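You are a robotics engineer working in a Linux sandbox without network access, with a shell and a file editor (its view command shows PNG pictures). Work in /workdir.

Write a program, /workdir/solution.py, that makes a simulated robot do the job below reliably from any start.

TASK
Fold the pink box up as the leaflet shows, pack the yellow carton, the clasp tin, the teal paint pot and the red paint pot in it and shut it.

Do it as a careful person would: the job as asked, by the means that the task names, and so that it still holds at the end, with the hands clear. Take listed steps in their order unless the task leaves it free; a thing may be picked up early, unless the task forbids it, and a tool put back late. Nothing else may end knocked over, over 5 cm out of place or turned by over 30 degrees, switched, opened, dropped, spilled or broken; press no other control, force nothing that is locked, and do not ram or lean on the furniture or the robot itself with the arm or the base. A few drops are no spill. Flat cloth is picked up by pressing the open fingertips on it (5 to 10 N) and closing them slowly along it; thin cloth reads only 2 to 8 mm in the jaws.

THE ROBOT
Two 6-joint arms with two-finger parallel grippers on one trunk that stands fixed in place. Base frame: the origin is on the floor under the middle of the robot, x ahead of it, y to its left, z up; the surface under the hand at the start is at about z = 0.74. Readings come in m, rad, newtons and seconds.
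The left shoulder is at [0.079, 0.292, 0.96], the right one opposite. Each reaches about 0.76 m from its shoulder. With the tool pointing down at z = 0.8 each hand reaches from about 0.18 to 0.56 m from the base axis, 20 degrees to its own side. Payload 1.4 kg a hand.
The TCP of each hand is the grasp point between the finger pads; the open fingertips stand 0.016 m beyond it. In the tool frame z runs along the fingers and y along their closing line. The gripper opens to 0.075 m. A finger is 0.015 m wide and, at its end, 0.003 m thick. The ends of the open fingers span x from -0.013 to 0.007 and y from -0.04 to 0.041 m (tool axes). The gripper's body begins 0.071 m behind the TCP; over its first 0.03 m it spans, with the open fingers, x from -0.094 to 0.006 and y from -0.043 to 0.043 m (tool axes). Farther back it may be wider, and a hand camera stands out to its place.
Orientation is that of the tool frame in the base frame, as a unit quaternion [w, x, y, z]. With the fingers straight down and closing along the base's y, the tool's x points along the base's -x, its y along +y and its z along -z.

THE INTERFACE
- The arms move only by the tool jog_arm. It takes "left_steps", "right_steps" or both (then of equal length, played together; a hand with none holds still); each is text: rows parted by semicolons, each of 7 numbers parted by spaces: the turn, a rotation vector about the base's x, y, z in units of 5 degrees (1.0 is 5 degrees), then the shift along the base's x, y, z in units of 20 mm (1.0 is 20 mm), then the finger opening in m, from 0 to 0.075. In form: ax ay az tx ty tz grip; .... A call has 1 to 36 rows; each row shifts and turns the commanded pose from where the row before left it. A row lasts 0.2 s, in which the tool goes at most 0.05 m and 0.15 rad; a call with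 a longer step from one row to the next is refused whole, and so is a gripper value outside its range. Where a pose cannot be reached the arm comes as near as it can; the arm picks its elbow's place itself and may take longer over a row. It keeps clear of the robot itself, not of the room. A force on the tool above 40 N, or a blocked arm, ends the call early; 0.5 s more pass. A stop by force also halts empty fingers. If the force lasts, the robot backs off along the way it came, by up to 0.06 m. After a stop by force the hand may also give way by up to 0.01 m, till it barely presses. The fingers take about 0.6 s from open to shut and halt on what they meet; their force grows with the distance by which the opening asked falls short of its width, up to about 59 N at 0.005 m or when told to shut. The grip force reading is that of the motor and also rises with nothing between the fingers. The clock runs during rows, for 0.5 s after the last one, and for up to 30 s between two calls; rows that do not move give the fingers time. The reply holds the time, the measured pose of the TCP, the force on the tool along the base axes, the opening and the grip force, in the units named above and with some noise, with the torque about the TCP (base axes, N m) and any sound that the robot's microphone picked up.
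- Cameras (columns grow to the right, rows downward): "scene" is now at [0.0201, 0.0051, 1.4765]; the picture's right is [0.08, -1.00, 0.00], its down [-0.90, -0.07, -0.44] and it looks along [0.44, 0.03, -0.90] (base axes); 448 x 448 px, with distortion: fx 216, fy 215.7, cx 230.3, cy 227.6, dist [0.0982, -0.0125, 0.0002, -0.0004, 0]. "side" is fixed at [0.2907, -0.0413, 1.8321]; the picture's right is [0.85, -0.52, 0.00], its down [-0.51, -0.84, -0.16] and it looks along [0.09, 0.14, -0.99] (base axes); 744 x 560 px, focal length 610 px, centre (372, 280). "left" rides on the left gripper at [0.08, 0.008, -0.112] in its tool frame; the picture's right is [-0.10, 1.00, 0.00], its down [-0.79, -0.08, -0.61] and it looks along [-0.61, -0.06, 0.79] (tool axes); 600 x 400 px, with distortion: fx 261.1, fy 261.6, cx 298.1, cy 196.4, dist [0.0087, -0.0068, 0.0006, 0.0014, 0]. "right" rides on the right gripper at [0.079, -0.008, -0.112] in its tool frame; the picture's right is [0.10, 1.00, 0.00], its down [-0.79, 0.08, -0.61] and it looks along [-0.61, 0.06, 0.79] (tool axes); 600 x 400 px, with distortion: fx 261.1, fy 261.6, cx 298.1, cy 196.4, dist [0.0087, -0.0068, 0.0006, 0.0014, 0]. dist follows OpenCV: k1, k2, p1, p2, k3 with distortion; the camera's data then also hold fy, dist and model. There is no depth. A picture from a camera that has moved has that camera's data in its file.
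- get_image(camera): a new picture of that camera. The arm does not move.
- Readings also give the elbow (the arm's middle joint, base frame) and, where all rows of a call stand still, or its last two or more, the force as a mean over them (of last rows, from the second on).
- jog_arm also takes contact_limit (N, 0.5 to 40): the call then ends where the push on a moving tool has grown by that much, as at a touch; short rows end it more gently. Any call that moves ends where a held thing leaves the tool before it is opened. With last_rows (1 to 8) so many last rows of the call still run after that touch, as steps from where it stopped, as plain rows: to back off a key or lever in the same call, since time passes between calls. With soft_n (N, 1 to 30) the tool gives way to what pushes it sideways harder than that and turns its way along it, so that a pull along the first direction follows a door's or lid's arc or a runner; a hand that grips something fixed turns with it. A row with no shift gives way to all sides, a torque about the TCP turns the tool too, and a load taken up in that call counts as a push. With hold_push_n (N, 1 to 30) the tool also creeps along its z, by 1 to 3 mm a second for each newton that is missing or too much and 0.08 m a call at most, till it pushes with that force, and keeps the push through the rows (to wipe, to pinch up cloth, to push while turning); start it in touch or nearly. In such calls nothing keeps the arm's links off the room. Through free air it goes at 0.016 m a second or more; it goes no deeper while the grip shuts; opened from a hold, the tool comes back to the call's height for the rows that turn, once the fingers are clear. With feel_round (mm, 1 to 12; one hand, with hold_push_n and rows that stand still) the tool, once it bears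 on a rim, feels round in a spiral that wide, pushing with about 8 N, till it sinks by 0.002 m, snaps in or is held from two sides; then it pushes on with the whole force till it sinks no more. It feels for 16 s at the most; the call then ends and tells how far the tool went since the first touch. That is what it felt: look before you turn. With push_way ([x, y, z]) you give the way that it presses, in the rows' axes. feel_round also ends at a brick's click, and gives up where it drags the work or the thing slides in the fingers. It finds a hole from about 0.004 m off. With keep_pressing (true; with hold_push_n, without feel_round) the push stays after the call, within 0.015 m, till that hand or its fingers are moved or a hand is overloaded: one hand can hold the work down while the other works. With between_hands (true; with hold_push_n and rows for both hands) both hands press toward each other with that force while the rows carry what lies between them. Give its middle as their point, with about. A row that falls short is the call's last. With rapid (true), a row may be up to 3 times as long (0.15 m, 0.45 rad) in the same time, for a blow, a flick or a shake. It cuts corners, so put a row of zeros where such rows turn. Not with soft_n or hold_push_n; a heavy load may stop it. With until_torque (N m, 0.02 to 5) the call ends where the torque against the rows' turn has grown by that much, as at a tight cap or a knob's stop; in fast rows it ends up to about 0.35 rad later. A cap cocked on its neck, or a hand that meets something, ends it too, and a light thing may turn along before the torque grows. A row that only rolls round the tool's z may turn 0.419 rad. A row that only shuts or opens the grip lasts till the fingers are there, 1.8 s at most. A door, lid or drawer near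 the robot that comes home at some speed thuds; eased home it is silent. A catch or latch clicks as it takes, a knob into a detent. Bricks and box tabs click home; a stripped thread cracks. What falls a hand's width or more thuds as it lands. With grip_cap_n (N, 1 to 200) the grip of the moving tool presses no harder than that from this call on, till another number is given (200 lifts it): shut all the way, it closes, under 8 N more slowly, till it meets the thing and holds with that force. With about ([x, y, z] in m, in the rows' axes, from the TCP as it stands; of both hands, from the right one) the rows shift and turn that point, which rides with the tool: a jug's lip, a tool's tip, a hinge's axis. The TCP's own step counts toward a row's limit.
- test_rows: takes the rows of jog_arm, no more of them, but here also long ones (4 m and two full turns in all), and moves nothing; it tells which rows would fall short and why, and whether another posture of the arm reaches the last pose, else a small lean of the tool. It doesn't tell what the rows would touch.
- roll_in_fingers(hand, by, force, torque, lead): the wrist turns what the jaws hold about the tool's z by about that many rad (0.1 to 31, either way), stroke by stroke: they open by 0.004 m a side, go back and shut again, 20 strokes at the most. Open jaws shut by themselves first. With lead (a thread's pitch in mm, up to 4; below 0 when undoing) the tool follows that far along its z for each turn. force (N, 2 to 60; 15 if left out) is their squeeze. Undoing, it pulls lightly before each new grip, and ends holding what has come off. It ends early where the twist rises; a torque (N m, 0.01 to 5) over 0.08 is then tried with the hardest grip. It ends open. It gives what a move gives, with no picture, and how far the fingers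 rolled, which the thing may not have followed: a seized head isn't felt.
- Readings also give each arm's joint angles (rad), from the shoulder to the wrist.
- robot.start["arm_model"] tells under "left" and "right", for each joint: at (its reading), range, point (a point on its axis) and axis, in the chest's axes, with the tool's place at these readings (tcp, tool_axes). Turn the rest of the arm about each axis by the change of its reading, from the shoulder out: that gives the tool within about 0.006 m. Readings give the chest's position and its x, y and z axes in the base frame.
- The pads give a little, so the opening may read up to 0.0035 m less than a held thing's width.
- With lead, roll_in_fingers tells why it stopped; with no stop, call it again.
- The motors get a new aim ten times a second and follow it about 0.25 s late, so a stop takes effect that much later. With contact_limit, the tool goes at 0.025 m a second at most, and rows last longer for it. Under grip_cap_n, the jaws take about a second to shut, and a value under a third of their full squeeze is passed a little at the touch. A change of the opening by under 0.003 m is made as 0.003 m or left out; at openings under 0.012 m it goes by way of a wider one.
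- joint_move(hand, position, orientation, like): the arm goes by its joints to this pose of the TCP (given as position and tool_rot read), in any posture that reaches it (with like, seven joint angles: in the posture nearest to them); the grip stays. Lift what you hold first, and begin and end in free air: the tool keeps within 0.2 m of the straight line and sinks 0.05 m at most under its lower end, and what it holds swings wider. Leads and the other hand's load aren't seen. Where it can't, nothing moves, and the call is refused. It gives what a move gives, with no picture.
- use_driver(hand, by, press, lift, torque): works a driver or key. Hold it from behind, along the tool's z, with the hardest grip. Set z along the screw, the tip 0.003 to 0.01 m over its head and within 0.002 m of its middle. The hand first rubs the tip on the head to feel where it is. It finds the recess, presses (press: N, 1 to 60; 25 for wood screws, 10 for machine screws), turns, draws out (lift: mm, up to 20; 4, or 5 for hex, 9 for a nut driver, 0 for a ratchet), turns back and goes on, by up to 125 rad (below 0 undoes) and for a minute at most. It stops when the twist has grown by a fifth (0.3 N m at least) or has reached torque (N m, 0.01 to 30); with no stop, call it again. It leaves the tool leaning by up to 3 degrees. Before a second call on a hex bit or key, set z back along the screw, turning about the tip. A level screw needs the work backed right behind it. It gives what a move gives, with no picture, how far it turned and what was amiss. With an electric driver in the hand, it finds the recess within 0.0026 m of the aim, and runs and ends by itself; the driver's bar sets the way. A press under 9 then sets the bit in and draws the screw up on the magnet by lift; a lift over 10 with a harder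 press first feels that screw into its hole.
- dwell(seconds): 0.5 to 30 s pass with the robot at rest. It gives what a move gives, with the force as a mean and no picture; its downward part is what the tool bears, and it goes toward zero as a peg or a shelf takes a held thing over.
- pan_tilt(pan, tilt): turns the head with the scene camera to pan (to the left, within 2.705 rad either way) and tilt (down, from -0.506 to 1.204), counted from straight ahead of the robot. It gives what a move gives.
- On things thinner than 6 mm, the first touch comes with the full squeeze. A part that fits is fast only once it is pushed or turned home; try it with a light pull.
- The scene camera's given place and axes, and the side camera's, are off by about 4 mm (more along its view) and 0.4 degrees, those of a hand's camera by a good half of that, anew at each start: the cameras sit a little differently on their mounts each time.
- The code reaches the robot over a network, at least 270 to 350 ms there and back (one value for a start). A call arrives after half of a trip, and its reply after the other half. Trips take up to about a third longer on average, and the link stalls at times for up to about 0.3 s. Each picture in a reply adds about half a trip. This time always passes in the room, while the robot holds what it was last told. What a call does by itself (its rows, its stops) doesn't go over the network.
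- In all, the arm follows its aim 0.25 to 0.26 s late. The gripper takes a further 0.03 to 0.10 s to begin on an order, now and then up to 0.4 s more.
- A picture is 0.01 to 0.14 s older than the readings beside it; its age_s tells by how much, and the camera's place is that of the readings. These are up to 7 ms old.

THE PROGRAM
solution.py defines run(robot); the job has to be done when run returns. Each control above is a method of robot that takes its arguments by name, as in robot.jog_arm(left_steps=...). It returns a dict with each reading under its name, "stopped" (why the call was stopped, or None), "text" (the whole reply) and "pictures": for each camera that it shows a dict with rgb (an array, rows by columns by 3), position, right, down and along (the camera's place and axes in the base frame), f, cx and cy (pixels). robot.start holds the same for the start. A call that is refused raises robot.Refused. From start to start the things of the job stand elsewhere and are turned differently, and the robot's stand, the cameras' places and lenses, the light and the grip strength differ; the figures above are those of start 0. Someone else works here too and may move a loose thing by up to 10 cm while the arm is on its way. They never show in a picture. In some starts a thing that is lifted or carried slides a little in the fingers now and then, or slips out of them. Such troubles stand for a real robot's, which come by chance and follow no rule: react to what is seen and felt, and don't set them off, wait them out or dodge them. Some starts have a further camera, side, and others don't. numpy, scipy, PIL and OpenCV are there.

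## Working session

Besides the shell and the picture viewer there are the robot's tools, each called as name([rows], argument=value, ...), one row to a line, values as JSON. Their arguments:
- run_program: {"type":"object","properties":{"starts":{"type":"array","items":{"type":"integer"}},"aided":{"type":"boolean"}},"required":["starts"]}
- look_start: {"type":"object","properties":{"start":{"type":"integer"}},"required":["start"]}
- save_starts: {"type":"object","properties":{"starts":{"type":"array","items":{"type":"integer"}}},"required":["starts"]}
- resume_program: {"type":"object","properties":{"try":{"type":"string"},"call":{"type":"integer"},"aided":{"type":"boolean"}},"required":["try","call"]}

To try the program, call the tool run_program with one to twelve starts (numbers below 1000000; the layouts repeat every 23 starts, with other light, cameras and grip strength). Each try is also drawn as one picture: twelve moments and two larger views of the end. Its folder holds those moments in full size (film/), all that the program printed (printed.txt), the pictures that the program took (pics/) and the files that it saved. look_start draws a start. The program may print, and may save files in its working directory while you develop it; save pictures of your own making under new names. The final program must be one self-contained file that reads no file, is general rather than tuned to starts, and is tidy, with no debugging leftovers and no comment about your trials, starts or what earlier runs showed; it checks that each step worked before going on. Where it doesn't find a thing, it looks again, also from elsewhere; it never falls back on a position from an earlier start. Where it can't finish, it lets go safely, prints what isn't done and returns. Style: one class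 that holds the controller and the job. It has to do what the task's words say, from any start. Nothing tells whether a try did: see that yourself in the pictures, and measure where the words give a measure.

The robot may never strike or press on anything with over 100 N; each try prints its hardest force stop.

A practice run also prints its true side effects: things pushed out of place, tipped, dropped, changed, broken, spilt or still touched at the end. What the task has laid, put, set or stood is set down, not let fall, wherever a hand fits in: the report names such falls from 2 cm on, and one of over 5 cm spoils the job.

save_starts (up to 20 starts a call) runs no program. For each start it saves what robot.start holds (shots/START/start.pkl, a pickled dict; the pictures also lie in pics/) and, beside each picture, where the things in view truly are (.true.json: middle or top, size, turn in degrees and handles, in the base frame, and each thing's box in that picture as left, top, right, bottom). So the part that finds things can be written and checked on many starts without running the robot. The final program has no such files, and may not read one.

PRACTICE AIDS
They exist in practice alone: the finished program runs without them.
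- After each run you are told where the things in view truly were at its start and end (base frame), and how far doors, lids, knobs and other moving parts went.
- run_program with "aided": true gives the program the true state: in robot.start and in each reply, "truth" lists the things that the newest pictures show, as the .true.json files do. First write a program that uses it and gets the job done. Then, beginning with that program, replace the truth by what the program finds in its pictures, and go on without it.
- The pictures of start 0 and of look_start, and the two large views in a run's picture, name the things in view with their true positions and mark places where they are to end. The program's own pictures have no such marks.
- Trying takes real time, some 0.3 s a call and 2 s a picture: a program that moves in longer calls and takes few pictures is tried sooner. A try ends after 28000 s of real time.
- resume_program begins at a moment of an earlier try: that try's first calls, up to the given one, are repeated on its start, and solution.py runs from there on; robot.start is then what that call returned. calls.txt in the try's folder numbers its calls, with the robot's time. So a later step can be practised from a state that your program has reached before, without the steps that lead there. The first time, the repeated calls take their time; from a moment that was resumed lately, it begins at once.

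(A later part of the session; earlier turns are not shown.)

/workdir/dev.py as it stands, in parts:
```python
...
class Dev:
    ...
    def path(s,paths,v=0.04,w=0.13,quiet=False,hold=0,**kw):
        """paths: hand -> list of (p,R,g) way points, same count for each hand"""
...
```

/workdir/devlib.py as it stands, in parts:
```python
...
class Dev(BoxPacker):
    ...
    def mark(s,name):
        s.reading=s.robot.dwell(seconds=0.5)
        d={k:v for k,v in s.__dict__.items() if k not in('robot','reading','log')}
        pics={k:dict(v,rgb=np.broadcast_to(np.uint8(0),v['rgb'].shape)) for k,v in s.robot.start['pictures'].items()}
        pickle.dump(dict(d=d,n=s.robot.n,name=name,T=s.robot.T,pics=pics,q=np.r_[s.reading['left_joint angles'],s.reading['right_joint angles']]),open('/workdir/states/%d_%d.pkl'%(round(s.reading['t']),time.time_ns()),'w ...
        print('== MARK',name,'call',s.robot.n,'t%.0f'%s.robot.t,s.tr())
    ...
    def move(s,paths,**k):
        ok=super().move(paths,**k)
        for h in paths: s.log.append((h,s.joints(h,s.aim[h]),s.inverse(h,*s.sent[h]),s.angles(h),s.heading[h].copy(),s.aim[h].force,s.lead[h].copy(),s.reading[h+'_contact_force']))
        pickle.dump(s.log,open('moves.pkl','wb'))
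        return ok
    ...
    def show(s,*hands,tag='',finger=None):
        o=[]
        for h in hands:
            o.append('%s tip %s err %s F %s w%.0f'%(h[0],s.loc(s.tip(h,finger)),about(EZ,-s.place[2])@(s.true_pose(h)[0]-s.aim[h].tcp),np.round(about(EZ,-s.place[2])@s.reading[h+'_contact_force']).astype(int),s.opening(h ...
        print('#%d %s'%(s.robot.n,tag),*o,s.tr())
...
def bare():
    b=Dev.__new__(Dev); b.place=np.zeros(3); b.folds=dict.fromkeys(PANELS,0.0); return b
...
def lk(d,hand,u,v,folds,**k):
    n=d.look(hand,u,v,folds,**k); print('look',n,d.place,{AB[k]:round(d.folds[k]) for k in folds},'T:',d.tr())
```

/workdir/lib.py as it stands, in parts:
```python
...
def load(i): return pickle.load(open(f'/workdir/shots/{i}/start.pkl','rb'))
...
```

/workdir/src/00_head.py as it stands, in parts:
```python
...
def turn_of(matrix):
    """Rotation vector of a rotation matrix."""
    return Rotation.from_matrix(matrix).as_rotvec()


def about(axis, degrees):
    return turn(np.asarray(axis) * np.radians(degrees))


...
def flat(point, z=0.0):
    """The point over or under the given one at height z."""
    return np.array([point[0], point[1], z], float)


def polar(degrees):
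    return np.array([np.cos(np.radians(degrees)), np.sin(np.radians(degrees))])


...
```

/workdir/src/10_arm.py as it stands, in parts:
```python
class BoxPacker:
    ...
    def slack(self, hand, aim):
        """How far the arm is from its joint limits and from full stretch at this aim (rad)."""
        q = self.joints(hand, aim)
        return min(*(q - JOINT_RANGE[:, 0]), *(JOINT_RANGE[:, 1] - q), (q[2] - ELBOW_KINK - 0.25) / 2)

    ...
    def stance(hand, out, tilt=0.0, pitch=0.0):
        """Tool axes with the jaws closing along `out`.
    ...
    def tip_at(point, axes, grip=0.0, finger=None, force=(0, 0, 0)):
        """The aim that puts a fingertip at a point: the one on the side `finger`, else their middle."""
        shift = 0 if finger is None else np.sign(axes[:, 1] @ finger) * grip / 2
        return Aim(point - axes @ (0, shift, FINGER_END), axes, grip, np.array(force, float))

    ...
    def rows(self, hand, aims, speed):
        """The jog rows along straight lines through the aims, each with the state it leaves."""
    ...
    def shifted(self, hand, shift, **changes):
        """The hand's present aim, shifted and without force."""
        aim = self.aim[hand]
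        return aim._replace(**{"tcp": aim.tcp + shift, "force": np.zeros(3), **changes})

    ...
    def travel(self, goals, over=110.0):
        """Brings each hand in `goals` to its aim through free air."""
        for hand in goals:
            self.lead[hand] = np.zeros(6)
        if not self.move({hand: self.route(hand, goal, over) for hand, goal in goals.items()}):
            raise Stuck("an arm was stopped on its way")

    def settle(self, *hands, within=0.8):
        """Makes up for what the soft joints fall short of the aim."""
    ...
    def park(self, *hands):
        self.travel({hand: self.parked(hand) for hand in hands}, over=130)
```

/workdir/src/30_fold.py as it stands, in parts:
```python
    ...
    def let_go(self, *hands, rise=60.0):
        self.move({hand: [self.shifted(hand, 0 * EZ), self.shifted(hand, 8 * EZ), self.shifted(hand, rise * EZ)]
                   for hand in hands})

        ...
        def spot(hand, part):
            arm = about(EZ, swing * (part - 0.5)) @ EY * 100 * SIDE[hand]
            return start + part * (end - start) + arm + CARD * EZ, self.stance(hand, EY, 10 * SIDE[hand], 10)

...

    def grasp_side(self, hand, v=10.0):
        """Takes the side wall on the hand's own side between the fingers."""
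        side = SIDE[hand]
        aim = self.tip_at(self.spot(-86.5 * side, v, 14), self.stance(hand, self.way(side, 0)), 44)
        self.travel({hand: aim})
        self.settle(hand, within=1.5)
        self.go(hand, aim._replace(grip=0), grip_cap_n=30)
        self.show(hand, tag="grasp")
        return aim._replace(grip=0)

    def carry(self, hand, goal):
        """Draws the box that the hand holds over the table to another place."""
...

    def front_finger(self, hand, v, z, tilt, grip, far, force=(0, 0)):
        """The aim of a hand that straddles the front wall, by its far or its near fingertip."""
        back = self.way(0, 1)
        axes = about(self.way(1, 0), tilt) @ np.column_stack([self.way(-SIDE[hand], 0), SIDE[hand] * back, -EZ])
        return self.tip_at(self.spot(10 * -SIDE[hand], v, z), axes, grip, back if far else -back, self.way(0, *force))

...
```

resume_program(try="029_start1", call=202, aided=true)

```text
start 1: the program ran to its end; ended at 451 s after 38 calls; force stops 0; side effects: none; picture: runs/031_start1/film.png
truly, at the start (base frame, m): pink box middle [0.461, 0.035, 0.741], turned -91.0 degrees; yellow carton middle [0.366, -0.161, 0.753], turned -152.0 degrees; pink box inside top [0.462, 0.035, 0.743], turned -91.0 degrees; clasp tin middle [0.68, -0.177, 0.751], turned 92.0 degrees; teal paint pot middle [0.405, 0.264, 0.756], turned -136.0 degrees; red paint pot middle [0.564, 0.198, 0.756], turned 179.0 degrees; folded t-shirt middle [0.45, -0.513, 0.771], turned -89.0 degrees; folded t-shirt middle [0.441, -0.51, 0.75], turned -91.0 degrees; pink box left front ear middle [0.367, 0.146, 0.741], turned to -0.0 degrees (shut 90.0, open 0.0); pink box inner wall middle [0.315, 0.039, 0.741], turned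 to 0.0 degrees (shut 90.0, open 0.0); pink box wall top middle [0.341, 0.038, 0.741], turned to -0.0 degrees (shut 90.0, open 0.0); pink box front wall middle [0.367, 0.037, 0.741], turned to -0.0 degrees (shut 90.0, open 0.0); pink box left side middle [0.464, 0.144, 0.741], turned to 0.0 degrees (shut 90.0, open 0.0); pink box right front ear middle [0.361, -0.072, 0.741], turned to -0.0 degrees (shut 90.0, open 0.0); pink box left back ear middle [0.557, 0.141, 0.741], turned to 0.0 degrees (shut 90.0, open 0.0); green clay dish middle [0.34, 0.476, 0.751], turned -90.0 degrees
truly, at the end (base frame, m): pink box middle [0.418, 0.04, 0.741], turned -46.0 degrees; yellow carton middle [0.3, -0.346, 0.753], turned 180.0 degrees; pink box inside top [0.419, 0.041, 0.743], turned -46.0 degrees; clasp tin middle [0.458, -0.337, 0.751], turned 81.0 degrees; teal paint pot middle [0.29, 0.329, 0.756], turned -130.0 degrees; red paint pot middle [0.444, 0.353, 0.756], turned -171.0 degrees; pink box inner wall middle [0.33, -0.046, 0.795], turned to 1.3 degrees (shut 90.0, open 0.0); pink box wall top middle [0.343, -0.034, 0.776], turned to 1.3 degrees (shut 90.0, open 0.0); pink box left front ear middle [0.322, 0.033, 0.769], turned to 80.4 degrees (shut 90.0, open 0.0); pink box right front ear middle [0.411, -0.059, 0.77], turned to 78.5 degrees (shut 90.0, open 0.0); pink box front wall middle [0.356, -0.022, 0.758], turned to 45.2 degrees (shut 90.0, open 0.0); pink box left side middle [0.355, 0.104, 0.764], turned to 79.7 degrees (shut 90.0, open 0.0); pink box right side middle [0.483, -0.026, 0.763], turned to 75.1 degrees (shut 90.0, open 0.0); pink box right back ear middle [0.517, 0.041, 0.77], turned to 82.3 degrees (shut 90.0, open 0.0); pink box left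 back ear middle [0.424, 0.137, 0.768], turned to 80.1 degrees (shut 90.0, open 0.0); pink box back wall middle [0.486, 0.106, 0.742], turned to 0.2 degrees (shut 90.0, open 0.0)
truly, parts that move: pink box left front ear turns from 90 (shut) to 0 (open) degrees: -0 at the start, -0 to 90.2 on the way, 80.4 at the end; pink box inner wall turns from 90 (shut) to 0 (open) degrees: 0 at the start, -1.2 to 10.7 on the way, 1.3 at the end; pink box wall top turns from 90 (shut) to 0 (open) degrees: -0 at the start, -1.2 to 12.3 on the way, 1.3 at the end; pink box front wall turns from 90 (shut) to 0 (open) degrees: -0 at the start, -0 to 90.6 on the way, 45.2 at the end; pink box left side turns from 90 (shut) to 0 (open) degrees: 0 at the start, 0 to 90.4 on the way, 79.7 at the end; pink box right front ear turns from 90 (shut) to 0 (open) degrees: -0 at the start, -0 to 91.6 on the way, 78.5 at the end; pink box left back ear turns from 90 (shut) to 0 (open) degrees: 0 at the start, 0 to 80.4 on the way, 80.1 at the end; pink box right back ear turns from 90 (shut) to 0 (open) degrees: 82.7 at the start, 82.3 to 82.7 on the way, 82.3 at the end
 4  5] w2 r tip [ 11.4 -55.   69.4] err [ 0.6 -5.1 -0.5] F [  3 -13   7] w75 LS=90 RS=76 LFE=90 RFE=92 LBE=80 RBE=83 FW=91 WT=8 IW=6 | 397 19 1 y-43 t0
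#221 off l tip [-89.5  14.2  14.3] err [-1.8  4.   0.3] F [0 3 5] w2 r tip [   8.7 -135.5   99.9] err [-1.3 -0.6 -0. ] F [ 2 -3 -2] w75 LS=90 RS=76 LFE=87 RFE=78 LBE=80 RBE=83 FW=44 | 397 19 1 y-43 t0
== MARK raised call 222 t421 LS=90 RS=76 LFE=87 RFE=78 LBE=80 RBE=83 FW=44 | 397 18 1 y-43 t0
#223 r-130 105 r tip [   9.3 -130.1  104.4] err [-0.8 -0.1 -0.6] F [ 1 -4  0] w30 LS=90 RS=76 LFE=87 RFE=78 LBE=80 RBE=83 FW=44 | 397 18 1 y-43 t0
#224 r-128 66 r tip [  11.4 -128.6   65.2] err [ 1.2 -0.6 -0.7] F [-1  2  1] w30 LS=90 RS=76 LFE=87 RFE=78 LBE=80 RBE=83 FW=43 | 396 18 1 y-43 t0
#225 r-100 72 r tip [  9.2 -96.8  74.3] err [-0.8  3.3  2.1] F [-1 -3  1] w40 LS=90 RS=76 LFE=87 RFE=78 LBE=80 RBE=83 FW=43 | 396 18 1 y-43 t0
#226 r-70 74 r tip [  9.1 -69.2  76.7] err [-0.7  1.3  2.8] F [-1 -4  3] w43 LS=90 RS=76 LFE=88 RFE=78 LBE=80 RBE=83 FW=52 | 396 18 1 y-43 t0
#227 r-46 62 r tip [  8.  -49.6  58.6] err [-1.9 -3.9 -3.3] F [ 1 -7  2] w43 LS=90 RS=76 LFE=88 RFE=79 LBE=80 RBE=82 FW=58 | 397 19 1 y-43 t0
#228 r-41 47 r tip [  7.7 -52.2  38.7] err [ -2.3 -11.4  -7.5] F [ 0 -3  2] w40 LS=90 RS=76 LFE=88 RFE=78 LBE=80 RBE=82 FW=52 | 397 19 1 y-43 t0
#229 r-43 33 r tip [  7.3 -52.6  27.1] err [-2.5 -9.5 -5.2] F [-2 -5  0] w34 LS=90 RS=75 LFE=88 RFE=80 LBE=80 RBE=82 FW=62 WT=2 IW=2 | 397 19 1 y-43 t0
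#230 r-50 22 r tip [  7.5 -59.9  17.9] err [-2.4 -9.4 -3.7] F [ 0 -5  1] w24 LS=90 RS=75 LFE=88 RFE=83 LBE=80 RBE=82 FW=69 WT=3 IW=2 | 397 19 1 y-43 t0
#231 r-57 16 r tip [  7.8 -62.7  16.4] err [-2.  -6.2  0.1] F [ 0 -3  3] w17 LS=90 RS=75 LFE=89 RFE=84 LBE=80 RBE=82 FW=74 WT=4 IW=3 | 397 19 1 y-43 t0
#232 r-65 14 r tip [  8.1 -65.2  17. ] err [-1.8 -1.2  2.8] F [-1  2  7] w6 LS=90 RS=75 LFE=89 RFE=86 LBE=80 RBE=82 FW=79 WT=4 IW=2 | 396 18 1 y-44 t0
#233 shut r tip [  7.3 -64.1  17.5] err [-2.6  1.9  3.4] F [0 0 9] w2 LS=90 RS=75 LFE=89 RFE=89 LBE=80 RBE=82 FW=87 | 396 17 1 y-44 t0
#234 open r tip [  7.6 -54.   15.8] err [-2.2 -1.8  1.1] F [ 1 -3  4] w30 LS=90 RS=75 LFE=89 RFE=84 LBE=80 RBE=82 FW=72 WT=2 IW=2 | 396 17 1 y-44 t0
#236  LS=80 RS=75 LFE=80 RFE=78 LBE=80 RBE=82 FW=53 WT=2 IW=2 BW=4 | 416 38 10 y-46 t5
look 58 [390.   10.9 -45.6] {'LS': 84, 'RS': 80} T: LS=80 RS=75 LFE=80 RFE=78 LBE=80 RBE=82 FW=45 | 418 40 1 y-46 t0
== MARK front call 240 t451 LS=80 RS=75 LFE=80 RFE=78 LBE=80 RBE=82 FW=45 | 418 40 1 y-46 t0
```

```bash
cd /workdir && head -16 runs/031_start1/printed.txt
```

```text
resumed ears # 202 dq -0.0018
#206 grasp l tip [-85.6   8.7  14.8] err [ 0.8 -1.1  0.8] F [2 3 1] w2 LS=90 RS=77 LFE=80 RFE=78 LBE=80 RBE=83 | 391 12 1 y-90 t0
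#208 carried l tip [-86.5   9.4  15. ] err [-0.  -0.5  1. ] F [3 1 1] w2 LS=90 RS=77 LFE=80 RFE=78 LBE=80 RBE=83 | 392 11 1 y-45 t0
#211 lifted l tip [-89.9  11.2  58.4] err [-2.2  1.1 -0.6] F [ 0  0 -2] w2 r tip [  10.2 -178.3   11.7] err [ 0.3 -0.3 -0.2] F [-1 -1  2] w75 LS=77 RS=77 LFE=80 RFE=78 LBE=80 RBE=83 | 391 17 25 y-44 t13
#212 under l tip [-90.4  11.9  59. ] err [-2.6  1.7 -0. ] F [ 0  1 -2] w2 r tip [   9.7 -157.4    8.4] err [-0.5  5.   1.1] F [-2 -1  1] w75 LS=77 RS=77 LFE=80 RFE=78 LBE=80 RBE=83 | 392 19 25 y-44 t14
#214 down l tip [-89.5  12.2  14.9] err [-1.8  2.2  0.9] F [-2  0  5] w2 r tip [  11.1 -149.8   34.4] err [0.7 1.8 1.2] F [ 0  0 -3] w75 LS=90 RS=77 LFE=81 RFE=78 LBE=80 RBE=83 FW=16 WT=9 IW=8 | 394 16 2 y-44 t0
#215 a35 l tip [-89.2  12.3  14.8] err [-1.4  2.2  0.8] F [-2  1  4] w2 r tip [  11.6 -142.8   46.5] err [ 1.2 -2.8 -2.4] F [ 1  2 -3] w75 LS=89 RS=77 LFE=82 RFE=78 LBE=80 RBE=83 FW=24 WT=10 IW=8 | 395 16 2 y-44 t0
#216 a50 l tip [-89.6  13.2  14.6] err [-1.8  3.1  0.6] F [-3  1  4] w2 r tip [  13.1 -130.7   58.2] err [ 2.8 -6.9 -4.7] F [ 0 -8  0] w75 LS=90 RS=77 LFE=84 RFE=78 LBE=80 RBE=83 FW=30 WT=12 IW=11 | 396 17 2 y-43 t0
#217 a65 l tip [-89.8  13.8  14.5] err [-2.   3.7  0.5] F [0 2 5] w2 r tip [  12.3 -110.3   68.3] err [ 2.  -5.2 -3.9] F [ 0 -6  1] w75 LS=90 RS=77 LFE=87 RFE=78 LBE=80 RBE=83 FW=47 WT=10 IW=8 | 397 19 1 y-43 t0
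#218 a80 l tip [-89.8  13.8  14.4] err [-2.   3.7  0.4] F [0 3 5] w2 r tip [ 11.2 -85.4  74.4] err [ 0.8 -0.7 -1.4] F [ 1 -7  0] w75 LS=90 RS=76 LFE=88 RFE=83 LBE=80 RBE=83 FW=67 WT=8 IW=6 | 397 19 2 y-43 t0
#219 a95 l tip [-89.6  14.1  14.3] err [-1.8  4.   0.3] F [-1  4  5] w2 r tip [  9.9 -66.9  75.4] err [-0.7 -1.6 -0.5] F [  2 -14   6] w75 LS=90 RS=76 LFE=89 RFE=87 LBE=80 RBE=83 FW=82 WT=6 IW=5 | 397 19 1 y-43 t0
#220 a108 l tip [-89.8  14.6  14.3] err [-2.   4.5  0.3] F [-2  4  5] w2 r tip [ 11.4 -55.   69.4] err [ 0.6 -5.1 -0.5] F [  3 -13   7] w75 LS=90 RS=76 LFE=90 RFE=92 LBE=80 RBE=83 FW=91 WT=8 IW=6 | 397 19 1 y-43 t0
#221 off l tip [-89.5  14.2  14.3] err [-1.8  4.   0.3] F [0 3 5] w2 r tip [   8.7 -135.5   99.9] err [-1.3 -0.6 -0. ] F [ 2 -3 -2] w75 LS=90 RS=76 LFE=87 RFE=78 LBE=80 RBE=83 FW=44 | 397 19 1 y-43 t0
== MARK raised call 222 t421 LS=90 RS=76 LFE=87 RFE=78 LBE=80 RBE=83 FW=44 | 397 18 1 y-43 t0
#223 r-130 105 r tip [   9.3 -130.1  104.4] err [-0.8 -0.1 -0.6] F [ 1 -4  0] w30 LS=90 RS=76 LFE=87 RFE=78 LBE=80 RBE=83 FW=44 | 397 18 1 y-43 t0
#224 r-128 66 r tip [  11.4 -128.6   65.2] err [ 1.2 -0.6 -0.7] F [-1  2  1] w30 LS=90 RS=76 LFE=87 RFE=78 LBE=80 RBE=83 FW=43 | 396 18 1 y-43 t0
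```

```bash
cd /workdir && python - <<'E'
s=open('src/30_fold.py').read()
s=s[:s.index('    def front_finger(')]
s+='''    def fold_front(self, hand):
        """Raises the front wall and rolls the inner wall over the ears till its tabs snap in.

        The other hand holds a side wall. It lifts the box first, so that a finger gets under the edge.
        """
        holder, back = OTHER[hand], self.way(0, 1)
        hold = self.aim[holder]

        def finger(v, z, tilt, grip=0.0, force=(0, 0)):
            axes = about(self.way(1, 0), tilt) @ np.column_stack([self.way(-SIDE[hand], 0), SIDE[hand] * back, -EZ])
            return self.tip_at(self.spot(-10 * SIDE[hand], v, z), axes, grip, back, self.way(0, *force))

        def raising(angle):
            cos, sin = polar(angle)
            radius = np.interp(angle, (5, 25, 80), (92, 84, 79))
            return finger(-74 - radius * cos, 1 + radius * sin, np.interp(angle, (5, 40), (30, 38)),
                          np.interp(angle, (40, 80), (0, 34)), (2.5, 1.5 * cos))

        self.travel({hand: finger(-182, 12, 30)})
        self.settle(hand, within=1.5)
        self.go(holder, hold._replace(tcp=hold.tcp + 45 * EZ), speed=60)
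        self.show(holder, hand, tag="lifted", finger=back)
        self.go(hand, finger(-176, 8, 30), finger(-165, 8, 30, 0, (2, 0)), speed=30)
        self.show(holder, hand, tag="under", finger=back)
        self.move({hand: [raising(angle) for angle in np.linspace(7, 22, 9)],
                   holder: [hold._replace(tcp=hold.tcp + rise * EZ) for rise in np.linspace(40, 0, 8)]
                   + [hold._replace(force=-15 * EZ)]}, speed=60)
        self.show(holder, hand, tag="down", finger=back)
        for angle in 35, 50, 65, 80, 92:
            self.go(hand, raising(angle), speed=60)
            self.show(hand, tag=f"a{angle}", finger=back)
        for step in [(-57, 79, 38, 36, (4, -2)), (-43, 68, 38, 39, (4, -4)), (-37, 52, 35, 44, (4, -4.5)),
                     (-39, 35, 22, 37, (4, -4)), (-49, 22, 8, 24, (4, -3)), (-56, 17, 0, 17, (4, -1)),
                     (-63, 16, 0, 10, (3, 0)), (-68, 16, 0, 0, (3, 0))]:
            self.go(hand, finger(*step), speed=50)
            self.show(hand, tag=f"r{step[:2]}", finger=back)
        self.go(hand, self.shifted(hand, 0 * EZ))
        self.go(hand, self.aim[hand]._replace(grip=30))
        self.show(holder, hand, tag="open", finger=back)
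'''
open('src/30_fold.py','w').write(s)
E
cat > solution.py <<'E'
import sys; sys.path.insert(0,'/workdir')
from devlib import *
def run(robot):
    d=Dev(robot)
    d.park('right'); d.grasp_side('left'); d.carry('left',(390,10,-45)); d.mark('held')
    d.fold_front('right')
    d.go('left',d.shifted('left',0*EZ,grip=40),grip_cap_n=200)
    d.let_go(*SIDE,rise=80); d.show()
    d.folds.update({k:90 for k in PANELS if 'ear' in k or 'side' in k or k in('front wall','wall top','inner wall')})
    d.park('left'); lk(d,'right',0,0,{'left side':10,'right side':10})
    d.mark('front')
E
```

```text
(no output)
```

resume_program(try="029_start1", call=202, aided=true)

```text
start 1: the program crashed; ended at 404 s after 8 calls; force stops 0; side effects: kit box left side is still touched; picture: runs/032_start1/film.png
truly, at the start (base frame, m): pink box middle [0.461, 0.035, 0.741], turned -91.0 degrees; yellow carton middle [0.366, -0.161, 0.753], turned -152.0 degrees; pink box inside top [0.462, 0.035, 0.743], turned -91.0 degrees; clasp tin middle [0.68, -0.177, 0.751], turned 92.0 degrees; teal paint pot middle [0.405, 0.264, 0.756], turned -136.0 degrees; red paint pot middle [0.564, 0.198, 0.756], turned 179.0 degrees; folded t-shirt middle [0.45, -0.513, 0.771], turned -89.0 degrees; folded t-shirt middle [0.441, -0.51, 0.75], turned -91.0 degrees; pink box left front ear middle [0.367, 0.146, 0.741], turned to -0.0 degrees (shut 90.0, open 0.0); pink box inner wall middle [0.315, 0.039, 0.741], turned to 0.0 degrees (shut 90.0, open 0.0); pink box wall top middle [0.341, 0.038, 0.741], turned to -0.0 degrees (shut 90.0, open 0.0); pink box front wall middle [0.367, 0.037, 0.741], turned to -0.0 degrees (shut 90.0, open 0.0); pink box left side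 middle [0.464, 0.144, 0.741], turned to 0.0 degrees (shut 90.0, open 0.0); pink box right front ear middle [0.361, -0.072, 0.741], turned to -0.0 degrees (shut 90.0, open 0.0); pink box left back ear middle [0.557, 0.141, 0.741], turned to 0.0 degrees (shut 90.0, open 0.0); green clay dish middle [0.34, 0.476, 0.751], turned -90.0 degrees
truly, at the end (base frame, m): pink box middle [0.392, 0.012, 0.741], turned -44.0 degrees; yellow carton middle [0.3, -0.346, 0.753], turned 180.0 degrees; pink box inside top [0.393, 0.013, 0.743], turned -44.0 degrees; clasp tin middle [0.458, -0.337, 0.751], turned 81.0 degrees; teal paint pot middle [0.29, 0.329, 0.756], turned -130.0 degrees; red paint pot middle [0.444, 0.353, 0.756], turned -171.0 degrees; pink box left side middle [0.33, 0.072, 0.764], turned to 89.6 degrees (shut 90.0, open 0.0); pink box left back ear middle [0.399, 0.106, 0.764], turned to 80.3 degrees (shut 90.0, open 0.0); pink box left front ear middle [0.299, 0.0, 0.764], turned to 80.3 degrees (shut 90.0, open 0.0); pink box inner wall middle [0.29, -0.092, 0.742], turned to -0.0 degrees (shut 90.0, open 0.0); pink box wall top middle [0.308, -0.074, 0.742], turned to -0.0 degrees (shut 90.0, open 0.0); pink box front wall middle [0.326, -0.056, 0.742], turned to 0.1 degrees (shut 90.0, open 0.0); pink box back wall middle [0.458, 0.079, 0.742], turned to 0.1 degrees (shut 90.0, open 0.0); pink box right front ear middle [0.386, -0.086, 0.77], turned to 78.4 degrees (shut 90.0, open 0.0); pink box right back ear middle [0.49, 0.016, 0.769], turned to 82.6 degrees (shut 90.0, open 0.0); pink box right side middle [0.458, -0.053, 0.764], turned to 77.3 degrees (shut 90.0, open 0.0)
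truly, parts that move: pink box left front ear turns from 90 (shut) to 0 (open) degrees: -0 at the start, -0 to 80.4 on the way, 80.3 at the end; pink box inner wall turns from 90 (shut) to 0 (open) degrees: 0 at the start, 0 to 0 on the way, -0 at the end; pink box wall top turns from 90 (shut) to 0 (open) degrees: -0 at the start, -0 to -0 on the way, -0 at the end; pink box front wall turns from 90 (shut) to 0 (open) degrees: -0 at the start, -0 to 0.1 on the way, 0.1 at the end; pink box left side turns from 90 (shut) to 0 (open) degrees: 0 at the start, 0 to 89.7 on the way, 89.6 at the end; pink box right front ear turns from 90 (shut) to 0 (open) degrees: -0 at the start, -0 to 78.5 on the way, 78.4 at the end; pink box left back ear turns from 90 (shut) to 0 (open) degrees: 0 at the start, 0 to 80.4 on the way, 80.3 at the end; pink box right back ear turns from 90 (shut) to 0 (open) degrees: 82.7 at the start, 82.6 to 82.7 on the way, 82.6 at the end
resumed ears # 202 dq -0.0018
#206 grasp l tip [-85.6   8.7  14.8] err [ 0.8 -1.1  0.8] F [2 3 1] w2 LS=90 RS=77 LFE=80 RFE=78 LBE=80 RBE=83 | 391 12 1 y-90 t0
#208 carried l tip [-86.5   9.4  15. ] err [-0.  -0.5  1. ] F [3 1 1] w2 LS=90 RS=77 LFE=80 RFE=78 LBE=80 RBE=83 | 392 11 1 y-45 t0
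== MARK held call 209 t399 LS=90 RS=77 LFE=80 RFE=78 LBE=80 RBE=83 | 392 11 1 y-45 t0
   >> #210 right hand out of reach, approached as far as the arm can: row 20 (row 20: the arm would meet the robot's body; short by 0.022 m and 0.0 rad)
Traceback (most recent call last):
  File "solution.py", line 6, in run
    d.fold_front('right')
    ~~~~~~~~~~~~^^^^^^^^^
  File "box.py", line 794, in fold_front
    self.travel({hand: finger(-182, 12, 30)})
    ~~~~~~~~~~~^^^^^^^^^^^^^^^^^^^^^^^^^^^^^^
  File "box.py", line 282, in travel
    raise Stuck("an arm was stopped on its way")
box.Stuck: an arm was stopped on its way
```

```bash
cd /workdir && head -9 runs/032_start1/printed.txt
```

```text
resumed ears # 202 dq -0.0018
#206 grasp l tip [-85.6   8.7  14.8] err [ 0.8 -1.1  0.8] F [2 3 1] w2 LS=90 RS=77 LFE=80 RFE=78 LBE=80 RBE=83 | 391 12 1 y-90 t0
#208 carried l tip [-86.5   9.4  15. ] err [-0.  -0.5  1. ] F [3 1 1] w2 LS=90 RS=77 LFE=80 RFE=78 LBE=80 RBE=83 | 392 11 1 y-45 t0
== MARK held call 209 t399 LS=90 RS=77 LFE=80 RFE=78 LBE=80 RBE=83 | 392 11 1 y-45 t0
   >> #210 right hand out of reach, approached as far as the arm can: row 20 (row 20: the arm would meet the robot's body; short by 0.022 m and 0.0 rad)
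Traceback (most recent call last):
```

```bash
cd /workdir && cp solution.py t_front.py && cat > solution.py <<'E'
import sys; sys.path.insert(0,'/workdir')
from devlib import *
import re
def run(robot):
    d=Dev(robot); d.park('left'); h='right'; rng=np.random.default_rng(0); out=[]
    for grip in (0,75):
      d.travel({h:Aim(np.array([380,-150,150.]),d.stance(h,EY),grip,np.zeros(3))})
      for k in range(260 if grip==0 else 120):
        lean=rng.uniform(0,45); way=flat(polar(rng.uniform(80,280))); roll=rng.uniform(-35,135); y=rng.uniform(-200,30); z=rng.choice([3,10,25,45,70])
        R=about(np.cross(EZ,way),lean)@about(EZ,roll)@d.stance(h,EY)
        tcp,axes=d.sent[h]; rows=[]; xs=[380,380]+list(np.arange(340,170,-5.0))
        for i,x in enumerate(xs):
            t=np.array([x,y,z+(80 if i==0 else 0)])-16*R[:,2]
            rows.append(' '.join('%.4f'%v for v in (*np.degrees(turn_of(R@axes.T))/5,*(t-tcp)/20,grip/1e3))); tcp,axes=t,R
        text=robot.test_rows(right_steps=';'.join(rows))['text']
        out.append((grip,y,z,R,xs,text))
    pickle.dump(out,open('probe.pkl','wb')); print(out[0][-1]); print(out[5][-1])
E
```

```text
(no output)
```

resume_program(try="029_start1", call=202)

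```text
start 1: the program ran to its end; ended at 512 s after 383 calls; force stops 0; side effects: none; picture: runs/033_start1/film.png
truly, at the start (base frame, m): pink box middle [0.461, 0.035, 0.741], turned -91.0 degrees; yellow carton middle [0.366, -0.161, 0.753], turned -152.0 degrees; pink box inside top [0.462, 0.035, 0.743], turned -91.0 degrees; clasp tin middle [0.68, -0.177, 0.751], turned 92.0 degrees; teal paint pot middle [0.405, 0.264, 0.756], turned -136.0 degrees; red paint pot middle [0.564, 0.198, 0.756], turned 179.0 degrees; folded t-shirt middle [0.45, -0.513, 0.771], turned -89.0 degrees; folded t-shirt middle [0.441, -0.51, 0.75], turned -91.0 degrees; pink box left front ear middle [0.367, 0.146, 0.741], turned to -0.0 degrees (shut 90.0, open 0.0); pink box inner wall middle [0.315, 0.039, 0.741], turned to 0.0 degrees (shut 90.0, open 0.0); pink box wall top middle [0.341, 0.038, 0.741], turned to -0.0 degrees (shut 90.0, open 0.0); pink box front wall middle [0.367, 0.037, 0.741], turned to -0.0 degrees (shut 90.0, open 0.0); pink box left side middle [0.464, 0.144, 0.741], turned to 0.0 degrees (shut 90.0, open 0.0); pink box right front ear middle [0.361, -0.072, 0.741], turned to -0.0 degrees (shut 90.0, open 0.0); pink box left back ear middle [0.557, 0.141, 0.741], turned to 0.0 degrees (shut 90.0, open 0.0); green clay dish middle [0.34, 0.476, 0.751], turned -90.0 degrees
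truly, at the end (base frame, m): pink box middle [0.39, 0.014, 0.741], turned -90.0 degrees; yellow carton middle [0.3, -0.346, 0.753], turned 180.0 degrees; pink box inside top [0.392, 0.014, 0.743], turned -90.0 degrees; clasp tin middle [0.458, -0.337, 0.751], turned 81.0 degrees; teal paint pot middle [0.29, 0.329, 0.756], turned -130.0 degrees; red paint pot middle [0.444, 0.353, 0.756], turned -171.0 degrees; pink box right side middle [0.39, -0.078, 0.764], turned to 77.3 degrees (shut 90.0, open 0.0); pink box right front ear middle [0.316, -0.05, 0.77], turned to 78.5 degrees (shut 90.0, open 0.0); pink box right back ear middle [0.462, -0.053, 0.769], turned to 82.7 degrees (shut 90.0, open 0.0); pink box front wall middle [0.296, 0.014, 0.742], turned to 0.0 degrees (shut 90.0, open 0.0); pink box back wall middle [0.485, 0.014, 0.742], turned to 0.3 degrees (shut 90.0, open 0.0); pink box wall top middle [0.27, 0.014, 0.742], turned to -0.0 degrees (shut 90.0, open 0.0); pink box right lid wing middle [0.576, -0.085, 0.742], turned to 1.3 degrees (shut 90.0, open 0.0); pink box inner wall middle [0.245, 0.014, 0.742], turned to -0.0 degrees (shut 90.0, open 0.0); pink box left front ear middle [0.318, 0.078, 0.77], turned to 80.4 degrees (shut 90.0, open 0.0); pink box left back ear middle [0.463, 0.081, 0.769], turned to 80.4 degrees (shut 90.0, open 0.0)
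truly, parts that move: pink box left front ear turns from 90 (shut) to 0 (open) degrees: -0 at the start, -0 to 80.4 on the way, 80.4 at the end; pink box inner wall turns from 90 (shut) to 0 (open) degrees: 0 at the start, 0 to 0 on the way, -0 at the end; pink box wall top turns from 90 (shut) to 0 (open) degrees: -0 at the start, -0 to -0 on the way, -0 at the end; pink box front wall turns from 90 (shut) to 0 (open) degrees: -0 at the start, -0 to -0 on the way, 0 at the end; pink box left side turns from 90 (shut) to 0 (open) degrees: 0 at the start, 0 to 76.5 on the way, 76.5 at the end; pink box right front ear turns from 90 (shut) to 0 (open) degrees: -0 at the start, -0 to 78.5 on the way, 78.5 at the end; pink box left back ear turns from 90 (shut) to 0 (open) degrees: 0 at the start, 0 to 80.4 on the way, 80.4 at the end; pink box right back ear turns from 90 (shut) to 0 (open) degrees: 82.7 at the start, 82.7 to 82.7 on the way, 82.7 at the end
resumed ears # 202 dq -0.0018
right hand would fall short: row 12, 13, 14, 15, 16, 17, 18, 19, 20, 21, 22, 23, 24, 25, 26, 27, 28, 29, 30, 31, 32, 33, 34, 35, 36 (row 12: the arm would meet the robot's body; short by 0.007 m and 0.0 rad; no clear posture reaches the last pose from here)
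right hand would fall short: row 12, 13, 14, 15, 16, 17, 18, 19, 20, 21, 22, 23, 24, 25, 26, 27, 28, 29, 30, 31, 32, 33, 34, 35, 36 (row 12: the arm would meet the robot's body; short by 0.009 m and 0.0 rad; no clear posture reaches the last pose from here)
```

```bash
cd /workdir && cat > fitbody.py <<'E'
import pickle,re,numpy as np
from scipy.optimize import least_squares
np.set_printoptions(precision=1,suppress=True,linewidth=200)
D=pickle.load(open('runs/033_start1/probe.pkl','rb'))
S=[];from collections import Counter; C=Counter()
for grip,y,z,R,xs,text in D:
    m=re.search(r'\(row (\d+): ([^;]*); short by ([\d.]+)',text)
    if not m: C['ok']+=1; S.append((grip,y,z,R,None)); continue
    C[m[2][:30]]+=1
    if 'body' in m[2] and int(m[1])>3: S.append((grip,y,z,R,xs[int(m[1])-1]+2.5))
print(C)
for g in (0,75):
    T=[s for s in S if s[0]==g and s[4]]
    def pred(p,T):
        P=p[2:].reshape(-1,3); out=[]
        R=np.array([s[3] for s in T]); z=np.array([s[2] for s in T])
        W=np.einsum('nij,kj->nki',R,P); h=W[...,2]+z[:,None]
        # rounded corner: limit falls off above the top
        lim=p[0]-W[...,0]-np.clip(h-p[1],0,None)*3
        return lim.max(1)
    x=np.array([s[4] for s in T])
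    P0=np.array([[95,20,-128],[95,-30,-128],[85,20,-100],[85,-30,-100],[6,55,-80],[6,-55,-80],[-94,55,-80],[-94,-55,-80],[6,55,-120],[6,-55,-120],[-94,55,-120],[-94,-55,-120],[0,0,0]],float)
    p0=np.r_[160,115,P0.ravel()]
    r=least_squares(lambda p:np.r_[pred(p,T)-x,0.03*(p-p0)],p0,loss='soft_l1',f_scale=3)
    e=pred(r.x,T)-x; print(g,len(T),r.x[:2],np.percentile(e,[0,5,25,50,75,95,100])); print(r.x[2:].reshape(-1,3).round().tolist())
E
python fitbody.py
```

```text
Counter({"the arm would meet the robot's": 335, 'joint 4 at its end (1 is at th': 27, 'ok': 17, 'joint 3 at its end (1 is at th': 1})
0 231 [154.2 123.9] [-29.3 -16.   -3.3  -0.    3.8  18.8  91.6]
[[104.0, 7.0, -145.0], [105.0, -20.0, -146.0], [82.0, -20.0, -133.0], [29.0, -5.0, -107.0], [-2.0, 15.0, -59.0], [3.0, -53.0, -62.0], [-88.0, 52.0, -87.0], [-94.0, -55.0, -80.0], [-7.0, 8.0, -124.0], [6.0, -59.0, -114.0], [-69.0, 47.0, -148.0], [-94.0, -55.0, -120.0], [10.0, 41.0, -40.0]]
75 104 [162.1 124.1] [-35.  -16.3  -2.3  -0.    2.1   7.1  21. ]
[[92.0, 6.0, -144.0], [92.0, -20.0, -151.0], [57.0, 7.0, -145.0], [18.0, -0.0, -110.0], [5.0, 63.0, -60.0], [1.0, -71.0, -77.0], [-88.0, 64.0, -72.0], [-94.0, -55.0, -80.0], [9.0, 43.0, -108.0], [7.0, -55.0, -120.0], [-86.0, 41.0, -126.0], [-94.0, -55.0, -120.0], [15.0, 27.0, -7.0]]
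```

```bash
cd /workdir && cat >> devlib.py <<'E'
P0=np.array([[104,7,-145],[105,-20,-146],[82,-20,-133],[-2,15,-59],[3,-53,-62],[3,53,-62],[-88,52,-87],[-94,-55,-80],[6,-59,-114],[6,59,-114],[-69,47,-148],[-94,-55,-120],[0,0,0]],float)
def margin(aim,hand='right'):
    P=P0.copy(); P[4:10,1]+=np.sign(P[4:10,1])*aim.grip/75*17
    if hand=='left': P[:,1]*=-1
    W=aim.tcp+(P+(0,0,16))@aim.axes.T
    return (W[:,0]-157+np.clip(W[:,2]-124,0,None)*3).min()
def state(pat):
    st=pickle.load(open(sorted(glob.glob('/workdir/states/%s_*.pkl'%pat))[-1],'rb')); b=bare(); b.__dict__.update(st['d']); return b
E
python - <<'E'
s=open('src/30_fold.py').read()
s=s.replace('''            axes = about(self.way(1, 0), tilt) @ np.column_stack([self.way(-SIDE[hand], 0), SIDE[hand] * back, -EZ])
            return self.tip_at(self.spot(-10 * SIDE[hand], v, z), axes, grip, back, self.way(0, *force))''','''            axes = about(self.way(1, 0), tilt) @ about(back, -15 * SIDE[hand]) @ upright
            return self.tip_at(self.spot(-22 * SIDE[hand], v, z), axes, grip, back, self.way(0, *force))''')
s=s.replace('''        hold = self.aim[holder]

        def finger(v, z''','''        hold, upright = self.aim[holder], np.column_stack([self.way(-SIDE[hand], 0), SIDE[hand] * back, -EZ])

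        def finger(v, z''')
s=s.replace("hold.tcp + 45 * EZ","hold.tcp + 55 * EZ").replace("np.linspace(40, 0, 8)","np.linspace(48, 0, 8)").replace("hand, v=10.0","hand, v=20.0")
open('src/30_fold.py','w').write(s)
from devlib import *
b=state(382); b.place=np.array([395,10,-45.]); np.set_printoptions(precision=2)
def fake(self,paths,**k):
    for h,aims in paths.items():
        for a in aims: print(h,a.tcp,'m %.0f slack %.2f'%(margin(a,h),self.slack(h,a)),a.axes[:,2]) if h=='right' and a.tcp[2]<50 else 0
        self.aim[h]=aims[-1]
    return True
Dev.move=fake; Dev.show=Dev.settle=lambda *a,**k:0
b.fold_front('right')
E
```

```text
right [ 279.33 -142.64   25.38] m 11 slack 0.20 [ 0.16  0.52 -0.84]
right [ 283.57 -138.4    21.38] m 15 slack 0.22 [ 0.16  0.52 -0.84]
right [ 291.35 -130.62   21.38] m 23 slack 0.26 [ 0.16  0.52 -0.84]
right [ 291.61 -130.36   25.44] m 23 slack 0.26 [ 0.16  0.53 -0.83]
right [ 292.36 -129.61   28.22] m 24 slack 0.26 [ 0.17  0.53 -0.83]
right [ 293.16 -128.8    30.93] m 24 slack 0.26 [ 0.17  0.54 -0.83]
right [ 294.03 -127.94   33.58] m 25 slack 0.26 [ 0.18  0.54 -0.82]
right [ 294.96 -127.01   36.17] m 25 slack 0.26 [ 0.18  0.55 -0.82]
right [ 295.94 -126.03   38.67] m 26 slack 0.26 [ 0.18  0.55 -0.81]
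right [ 296.98 -124.99   41.11] m 27 slack 0.26 [ 0.19  0.56 -0.81]
right [ 298.07 -123.9    43.47] m 28 slack 0.26 [ 0.19  0.56 -0.81]
right [ 299.21 -122.76   45.75] m 29 slack 0.26 [ 0.2   0.56 -0.8 ]
right [369.68 -52.28  42.4 ] m 102 slack 0.40 [ 0.07  0.44 -0.9 ]
right [368.91 -53.06  35.63] m 116 slack 0.41 [-0.09  0.28 -0.96]
right [367.88 -54.09  32.45] m 124 slack 0.42 [-0.18  0.18 -0.97]
right [365.4  -56.57  31.45] m 123 slack 0.42 [-0.18  0.18 -0.97]
right [365.4  -56.57  31.45] m 125 slack 0.42 [-0.18  0.18 -0.97]
right [365.4  -56.57  31.45] m 125 slack 0.42 [-0.18  0.18 -0.97]
right [365.4  -56.57  31.45] m 120 slack 0.42 [-0.18  0.18 -0.97]
```

```bash
cd /workdir && sed -i 's/finger(-182, 12, 30)/finger(-179, 12, 30)/' src/30_fold.py && sed -i 's/(390,10,-45)/(405,10,-45)/' t_front.py && cp t_front.py solution.py
```

```text
(no output)
```

resume_program(try="029_start1", call=202, aided=true)

```text
start 1: the program ran to its end; ended at 444 s after 32 calls; force stops 0; side effects: kit box front is still touched; kit box inner is still touched; picture: runs/034_start1/film.png
truly, at the start (base frame, m): pink box middle [0.461, 0.035, 0.741], turned -91.0 degrees; yellow carton middle [0.366, -0.161, 0.753], turned -152.0 degrees; pink box inside top [0.462, 0.035, 0.743], turned -91.0 degrees; clasp tin middle [0.68, -0.177, 0.751], turned 92.0 degrees; teal paint pot middle [0.405, 0.264, 0.756], turned -136.0 degrees; red paint pot middle [0.564, 0.198, 0.756], turned 179.0 degrees; folded t-shirt middle [0.45, -0.513, 0.771], turned -89.0 degrees; folded t-shirt middle [0.441, -0.51, 0.75], turned -91.0 degrees; pink box left front ear middle [0.367, 0.146, 0.741], turned to -0.0 degrees (shut 90.0, open 0.0); pink box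 inner wall middle [0.315, 0.039, 0.741], turned to 0.0 degrees (shut 90.0, open 0.0); pink box wall top middle [0.341, 0.038, 0.741], turned to -0.0 degrees (shut 90.0, open 0.0); pink box front wall middle [0.367, 0.037, 0.741], turned to -0.0 degrees (shut 90.0, open 0.0); pink box left side middle [0.464, 0.144, 0.741], turned to 0.0 degrees (shut 90.0, open 0.0); pink box right front ear middle [0.361, -0.072, 0.741], turned to -0.0 degrees (shut 90.0, open 0.0); pink box left back ear middle [0.557, 0.141, 0.741], turned to 0.0 degrees (shut 90.0, open 0.0); green clay dish middle [0.34, 0.476, 0.751], turned -90.0 degrees
truly, at the end (base frame, m): pink box middle [0.427, -0.05, 0.832], turned -179.0 degrees; yellow carton middle [0.3, -0.346, 0.753], turned 180.0 degrees; pink box inside top [0.427, -0.052, 0.833], turned -179.0 degrees; clasp tin middle [0.458, -0.337, 0.751], turned 81.0 degrees; teal paint pot middle [0.29, 0.329, 0.756], turned -130.0 degrees; red paint pot middle [0.444, 0.353, 0.756], turned -171.0 degrees; pink box right front ear middle [0.377, 0.011, 0.882], turned to 89.5 degrees (shut 90.0, open 0.0); pink box wall top middle [0.439, 0.007, 0.89], turned to 81.2 degrees (shut 90.0, open 0.0); pink box front wall middle [0.434, 0.015, 0.869], turned to 88.5 degrees (shut 90.0, open 0.0); pink box inner wall middle [0.434, 0.003, 0.869], turned to 85.4 degrees (shut 90.0, open 0.0); pink box right side middle [0.347, -0.056, 0.872], turned to 89.1 degrees (shut 90.0, open 0.0); pink box left front ear middle [0.491, 0.012, 0.856], turned to 89.5 degrees (shut 90.0, open 0.0); pink box left side middle [0.516, -0.054, 0.834], turned to 89.1 degrees (shut 90.0, open 0.0); pink box right back ear middle [0.369, -0.126, 0.851], turned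 to 82.2 degrees (shut 90.0, open 0.0); pink box left back ear middle [0.489, -0.125, 0.823], turned to 80.0 degrees (shut 90.0, open 0.0); pink box back wall middle [0.423, -0.142, 0.811], turned to 1.8 degrees (shut 90.0, open 0.0)
truly, parts that move: pink box left front ear turns from 90 (shut) to 0 (open) degrees: -0 at the start, -0 to 92.9 on the way, 89.5 at the end; pink box inner wall turns from 90 (shut) to 0 (open) degrees: 0 at the start, 0 to 85.4 on the way, 85.4 at the end; pink box wall top turns from 90 (shut) to 0 (open) degrees: -0 at the start, -0 to 98.7 on the way, 81.2 at the end; pink box front wall turns from 90 (shut) to 0 (open) degrees: -0 at the start, -0 to 90.7 on the way, 88.5 at the end; pink box left side turns from 90 (shut) to 0 (open) degrees: 0 at the start, 0 to 90.8 on the way, 89.1 at the end; pink box right front ear turns from 90 (shut) to 0 (open) degrees: -0 at the start, -0 to 102.1 on the way, 89.5 at the end; pink box left back ear turns from 90 (shut) to 0 (open) degrees: 0 at the start, 0 to 80.4 on the way, 80 at the end; pink box right back ear turns from 90 (shut) to 0 (open) degrees: 82.7 at the start, 82.2 to 82.7 on the way, 82.2 at the end
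 407 17 1 y-44 t0
#215 a50 r tip [  25.9 -127.8   63.4] err [ 3.7 -0.9  0.2] F [ 2 -2  0] w8 LS=90 RS=77 LFE=86 RFE=78 LBE=80 RBE=83 FW=36 WT=15 IW=12 | 408 17 1 y-44 t0
#216 a65 r tip [  25.5 -105.7   76.3] err [3.4 2.2 2.4] F [ 1 -6  0] w21 LS=91 RS=77 LFE=88 RFE=79 LBE=80 RBE=83 FW=57 WT=11 IW=8 | 408 18 2 y-44 t0
#217 a80 r tip [ 25.6 -83.4  82.8] err [3.7 4.2 3.8] F [-1 -6  2] w34 LS=91 RS=76 LFE=89 RFE=84 LBE=80 RBE=83 FW=73 WT=10 IW=7 | 408 18 1 y-44 t0
#218 a92 r tip [ 25.1 -67.8  84.6] err [3.2 3.4 4.4] F [ 1 -6  1] w34 LS=91 RS=76 LFE=89 RFE=88 LBE=80 RBE=83 FW=84 WT=10 IW=7 | 408 18 1 y-44 t0
#219 r(-57, 79) r tip [ 24.3 -54.6  81.5] err [2.4 2.  2. ] F [ 0 -5  3] w37 LS=91 RS=76 LFE=90 RFE=92 LBE=80 RBE=83 FW=91 WT=12 IW=9 | 408 18 1 y-44 t0
#220 r(-43, 68) r tip [ 24.8 -40.2  71.5] err [2.9 2.4 3. ] F [-1 -6  5] w40 LS=91 RS=77 LFE=91 RFE=96 LBE=80 RBE=83 FW=91 WT=34 IW=13 | 409 18 1 y-44 t0
#221 r(-37, 52) r tip [ 24.  -31.1  58.6] err [2.2 5.9 6.1] F [ 1 -4  5] w44 LS=91 RS=82 LFE=91 RFE=102 LBE=80 RBE=83 FW=91 WT=58 IW=13 | 409 18 1 y-44 t0
#222 r(-39, 35) r tip [ 24.4 -31.9  42.4] err [2.5 7.2 6.9] F [ 0 -7  6] w37 LS=91 RS=89 LFE=93 RFE=96 LBE=80 RBE=82 FW=91 WT=87 IW=12 | 409 18 1 y-43 t0
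#223 r(-49, 22) r tip [ 24.5 -40.4  31.4] err [2.7 8.1 8.8] F [-1 -8  9] w24 LS=91 RS=90 LFE=90 RFE=91 LBE=80 RBE=82 FW=91 WT=99 IW=31 | 410 18 1 y-43 t0
   >> #224 stopped in row 1 (right hand): the held thing left the tool; the commanded pose is now the measured one
#224 r(-56, 17) r tip [ 25.1 -47.9  28.7] err [0. 0. 0.] F [-1 -1  2] w16 LS=91 RS=90 LFE=90 RFE=90 LBE=80 RBE=82 FW=90 WT=98 IW=57 | 410 18 1 y-43 t0
#225 r(-63, 16) r tip [ 23.8 -50.3  26.2] err [1.8 9.7 9.9] F [ 3 -3 22] w15 LS=91 RS=90 LFE=90 RFE=90 LBE=80 RBE=82 FW=89 WT=94 IW=64 | 410 18 1 y-43 t0
#226 r(-68, 16) r tip [ 23.9 -51.   26. ] err [1.9 9.3 9.7] F [ 2 -2 24] w14 LS=91 RS=90 LFE=90 RFE=90 LBE=80 RBE=82 FW=89 WT=93 IW=66 | 410 18 1 y-43 t0
#228 open l tip [-88.5  24.2  11.5] err [-2.9  3.9 -2.5] F [0 1 2] w2 r tip [ 23.4 -42.8  18.9] err [1.3 9.4 2.3] F [1 1 4] w30 LS=91 RS=90 LFE=90 RFE=90 LBE=80 RBE=82 FW=88 WT=95 IW=56 | 410 18 1 y-43 t0
#230  LS=89 RS=89 LFE=89 RFE=89 LBE=80 RBE=82 FW=87 WT=84 IW=52 BW=3 | 394 2 57 y-45 t14
look 8 [402.4  11.5 -44.4] {'LS': 90, 'RS': 90} T: LS=89 RS=89 LFE=90 RFE=90 LBE=80 RBE=82 FW=88 WT=82 IW=84 BW=2 | 427 -50 91 y-179 t19
== MARK front call 234 t444 LS=89 RS=89 LFE=90 RFE=90 LBE=80 RBE=82 FW=88 WT=81 IW=85 BW=2 | 427 -50 92 y-179 t18
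```

```bash
cd /workdir && head -9 runs/034_start1/printed.txt
```

```text
resumed ears # 202 dq -0.0018
#205 grasp l tip [-86.   19.   12.1] err [ 0.4 -1.  -1.9] F [2 5 2] w2 LS=90 RS=77 LFE=80 RFE=78 LBE=80 RBE=83 | 391 12 1 y-89 t0
#207 carried l tip [-85.3  20.6  14.3] err [1.2 0.4 0.3] F [-5  1  1] w2 LS=89 RS=77 LFE=80 RFE=78 LBE=80 RBE=83 | 408 12 3 y-45 t1
== MARK held call 208 t398 LS=89 RS=77 LFE=80 RFE=78 LBE=80 RBE=83 | 409 11 3 y-45 t1
#211 lifted l tip [-86.8  21.1  67.3] err [-1.3  0.9 -1.7] F [ 0  1 -2] w2 r tip [  22.6 -178.7   11.5] err [ 0.7  0.3 -0.6] F [-1 -1  1] w0 LS=74 LFE=80 RFE=78 LBE=80 RBE=83 | 404 16 32 y-44 t16
#212 under l tip [-87.3  23.   66.8] err [-1.8  2.7 -2.2] F [ 0  1 -2] w2 r tip [  23.5 -163.3    9.4] err [1.5 1.8 1.4] F [2 0 1] w0 LS=74 LFE=80 RFE=78 LBE=80 RBE=83 | 406 18 31 y-44 t16
#213 down l tip [-89.8  23.7  10.4] err [-4.1  3.4 -3.6] F [ 1  3 13] w2 r tip [  26.  -153.3   32.8] err [ 3.8 -0.2  0. ] F [ 0 -2 -4] w0 LS=90 LFE=81 RFE=78 LBE=80 RBE=83 FW=15 WT=10 IW=8 | 407 17 1 y-44 t0
#214 a35 r tip [  26.2 -142.6   50.1] err [ 4.  -0.5  1.6] F [ 0 -2 -7] w0 LS=89 LFE=82 RFE=78 LBE=80 RBE=83 FW=25 WT=12 IW=11 | 407 17 1 y-44 t0
#215 a50 r tip [  25.9 -127.8   63.4] err [ 3.7 -0.9  0.2] F [ 2 -2  0] w8 LS=90 RS=77 LFE=86 RFE=78 LBE=80 RBE=83 FW=36 WT=15 IW=12 | 408 17 1 y-44 t0
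```

```bash
cd /workdir && python - <<'E'
s=open('src/30_fold.py').read()
a=s.index("        for step in [(-57, 79"); 
s=s[:a]+'''        for step in [(-54, 81, 38, 38, (4, -2)), (-38, 70, 38, 44, (4, -4)), (-32, 52, 33, 50, (4, -6)),
                     (-35, 32, 20, 41, (4, -9)), (-44, 18, 6, 30, (4, -10)), (-47, 14, 0, 27, (4, -8)),
                     (-47, 14, 0, 27, (3, 0)), (-54, 15, 0, 18, (3, 0)), (-60, 16, 0, 12, (3, 0)), (-68, 16, 0, 0, (3, 0))]:
            self.go(hand, finger(*step), speed=50) or self.go(hand, finger(*step), speed=50)
            self.show(hand, tag=f"r{step[:2]}", finger=back)
        self.go(hand, self.shifted(hand, 0 * EZ))
        self.go(hand, self.aim[hand]._replace(grip=60))
        self.show(holder, hand, tag="open", finger=back)
'''
s=s.replace("self.spot(-22 * SIDE[hand], v, z)","self.spot(-SIDE[hand] * np.interp(v, (-150, -60), (22, 38)), v, z)")
open('src/30_fold.py','w').write(s)
E
sed -i "s/d.park('right'); d.grasp_side('left'); d.carry('left',(405,10,-45)); d.mark('held')/pass/" solution.py
```

```text
(no output)
```

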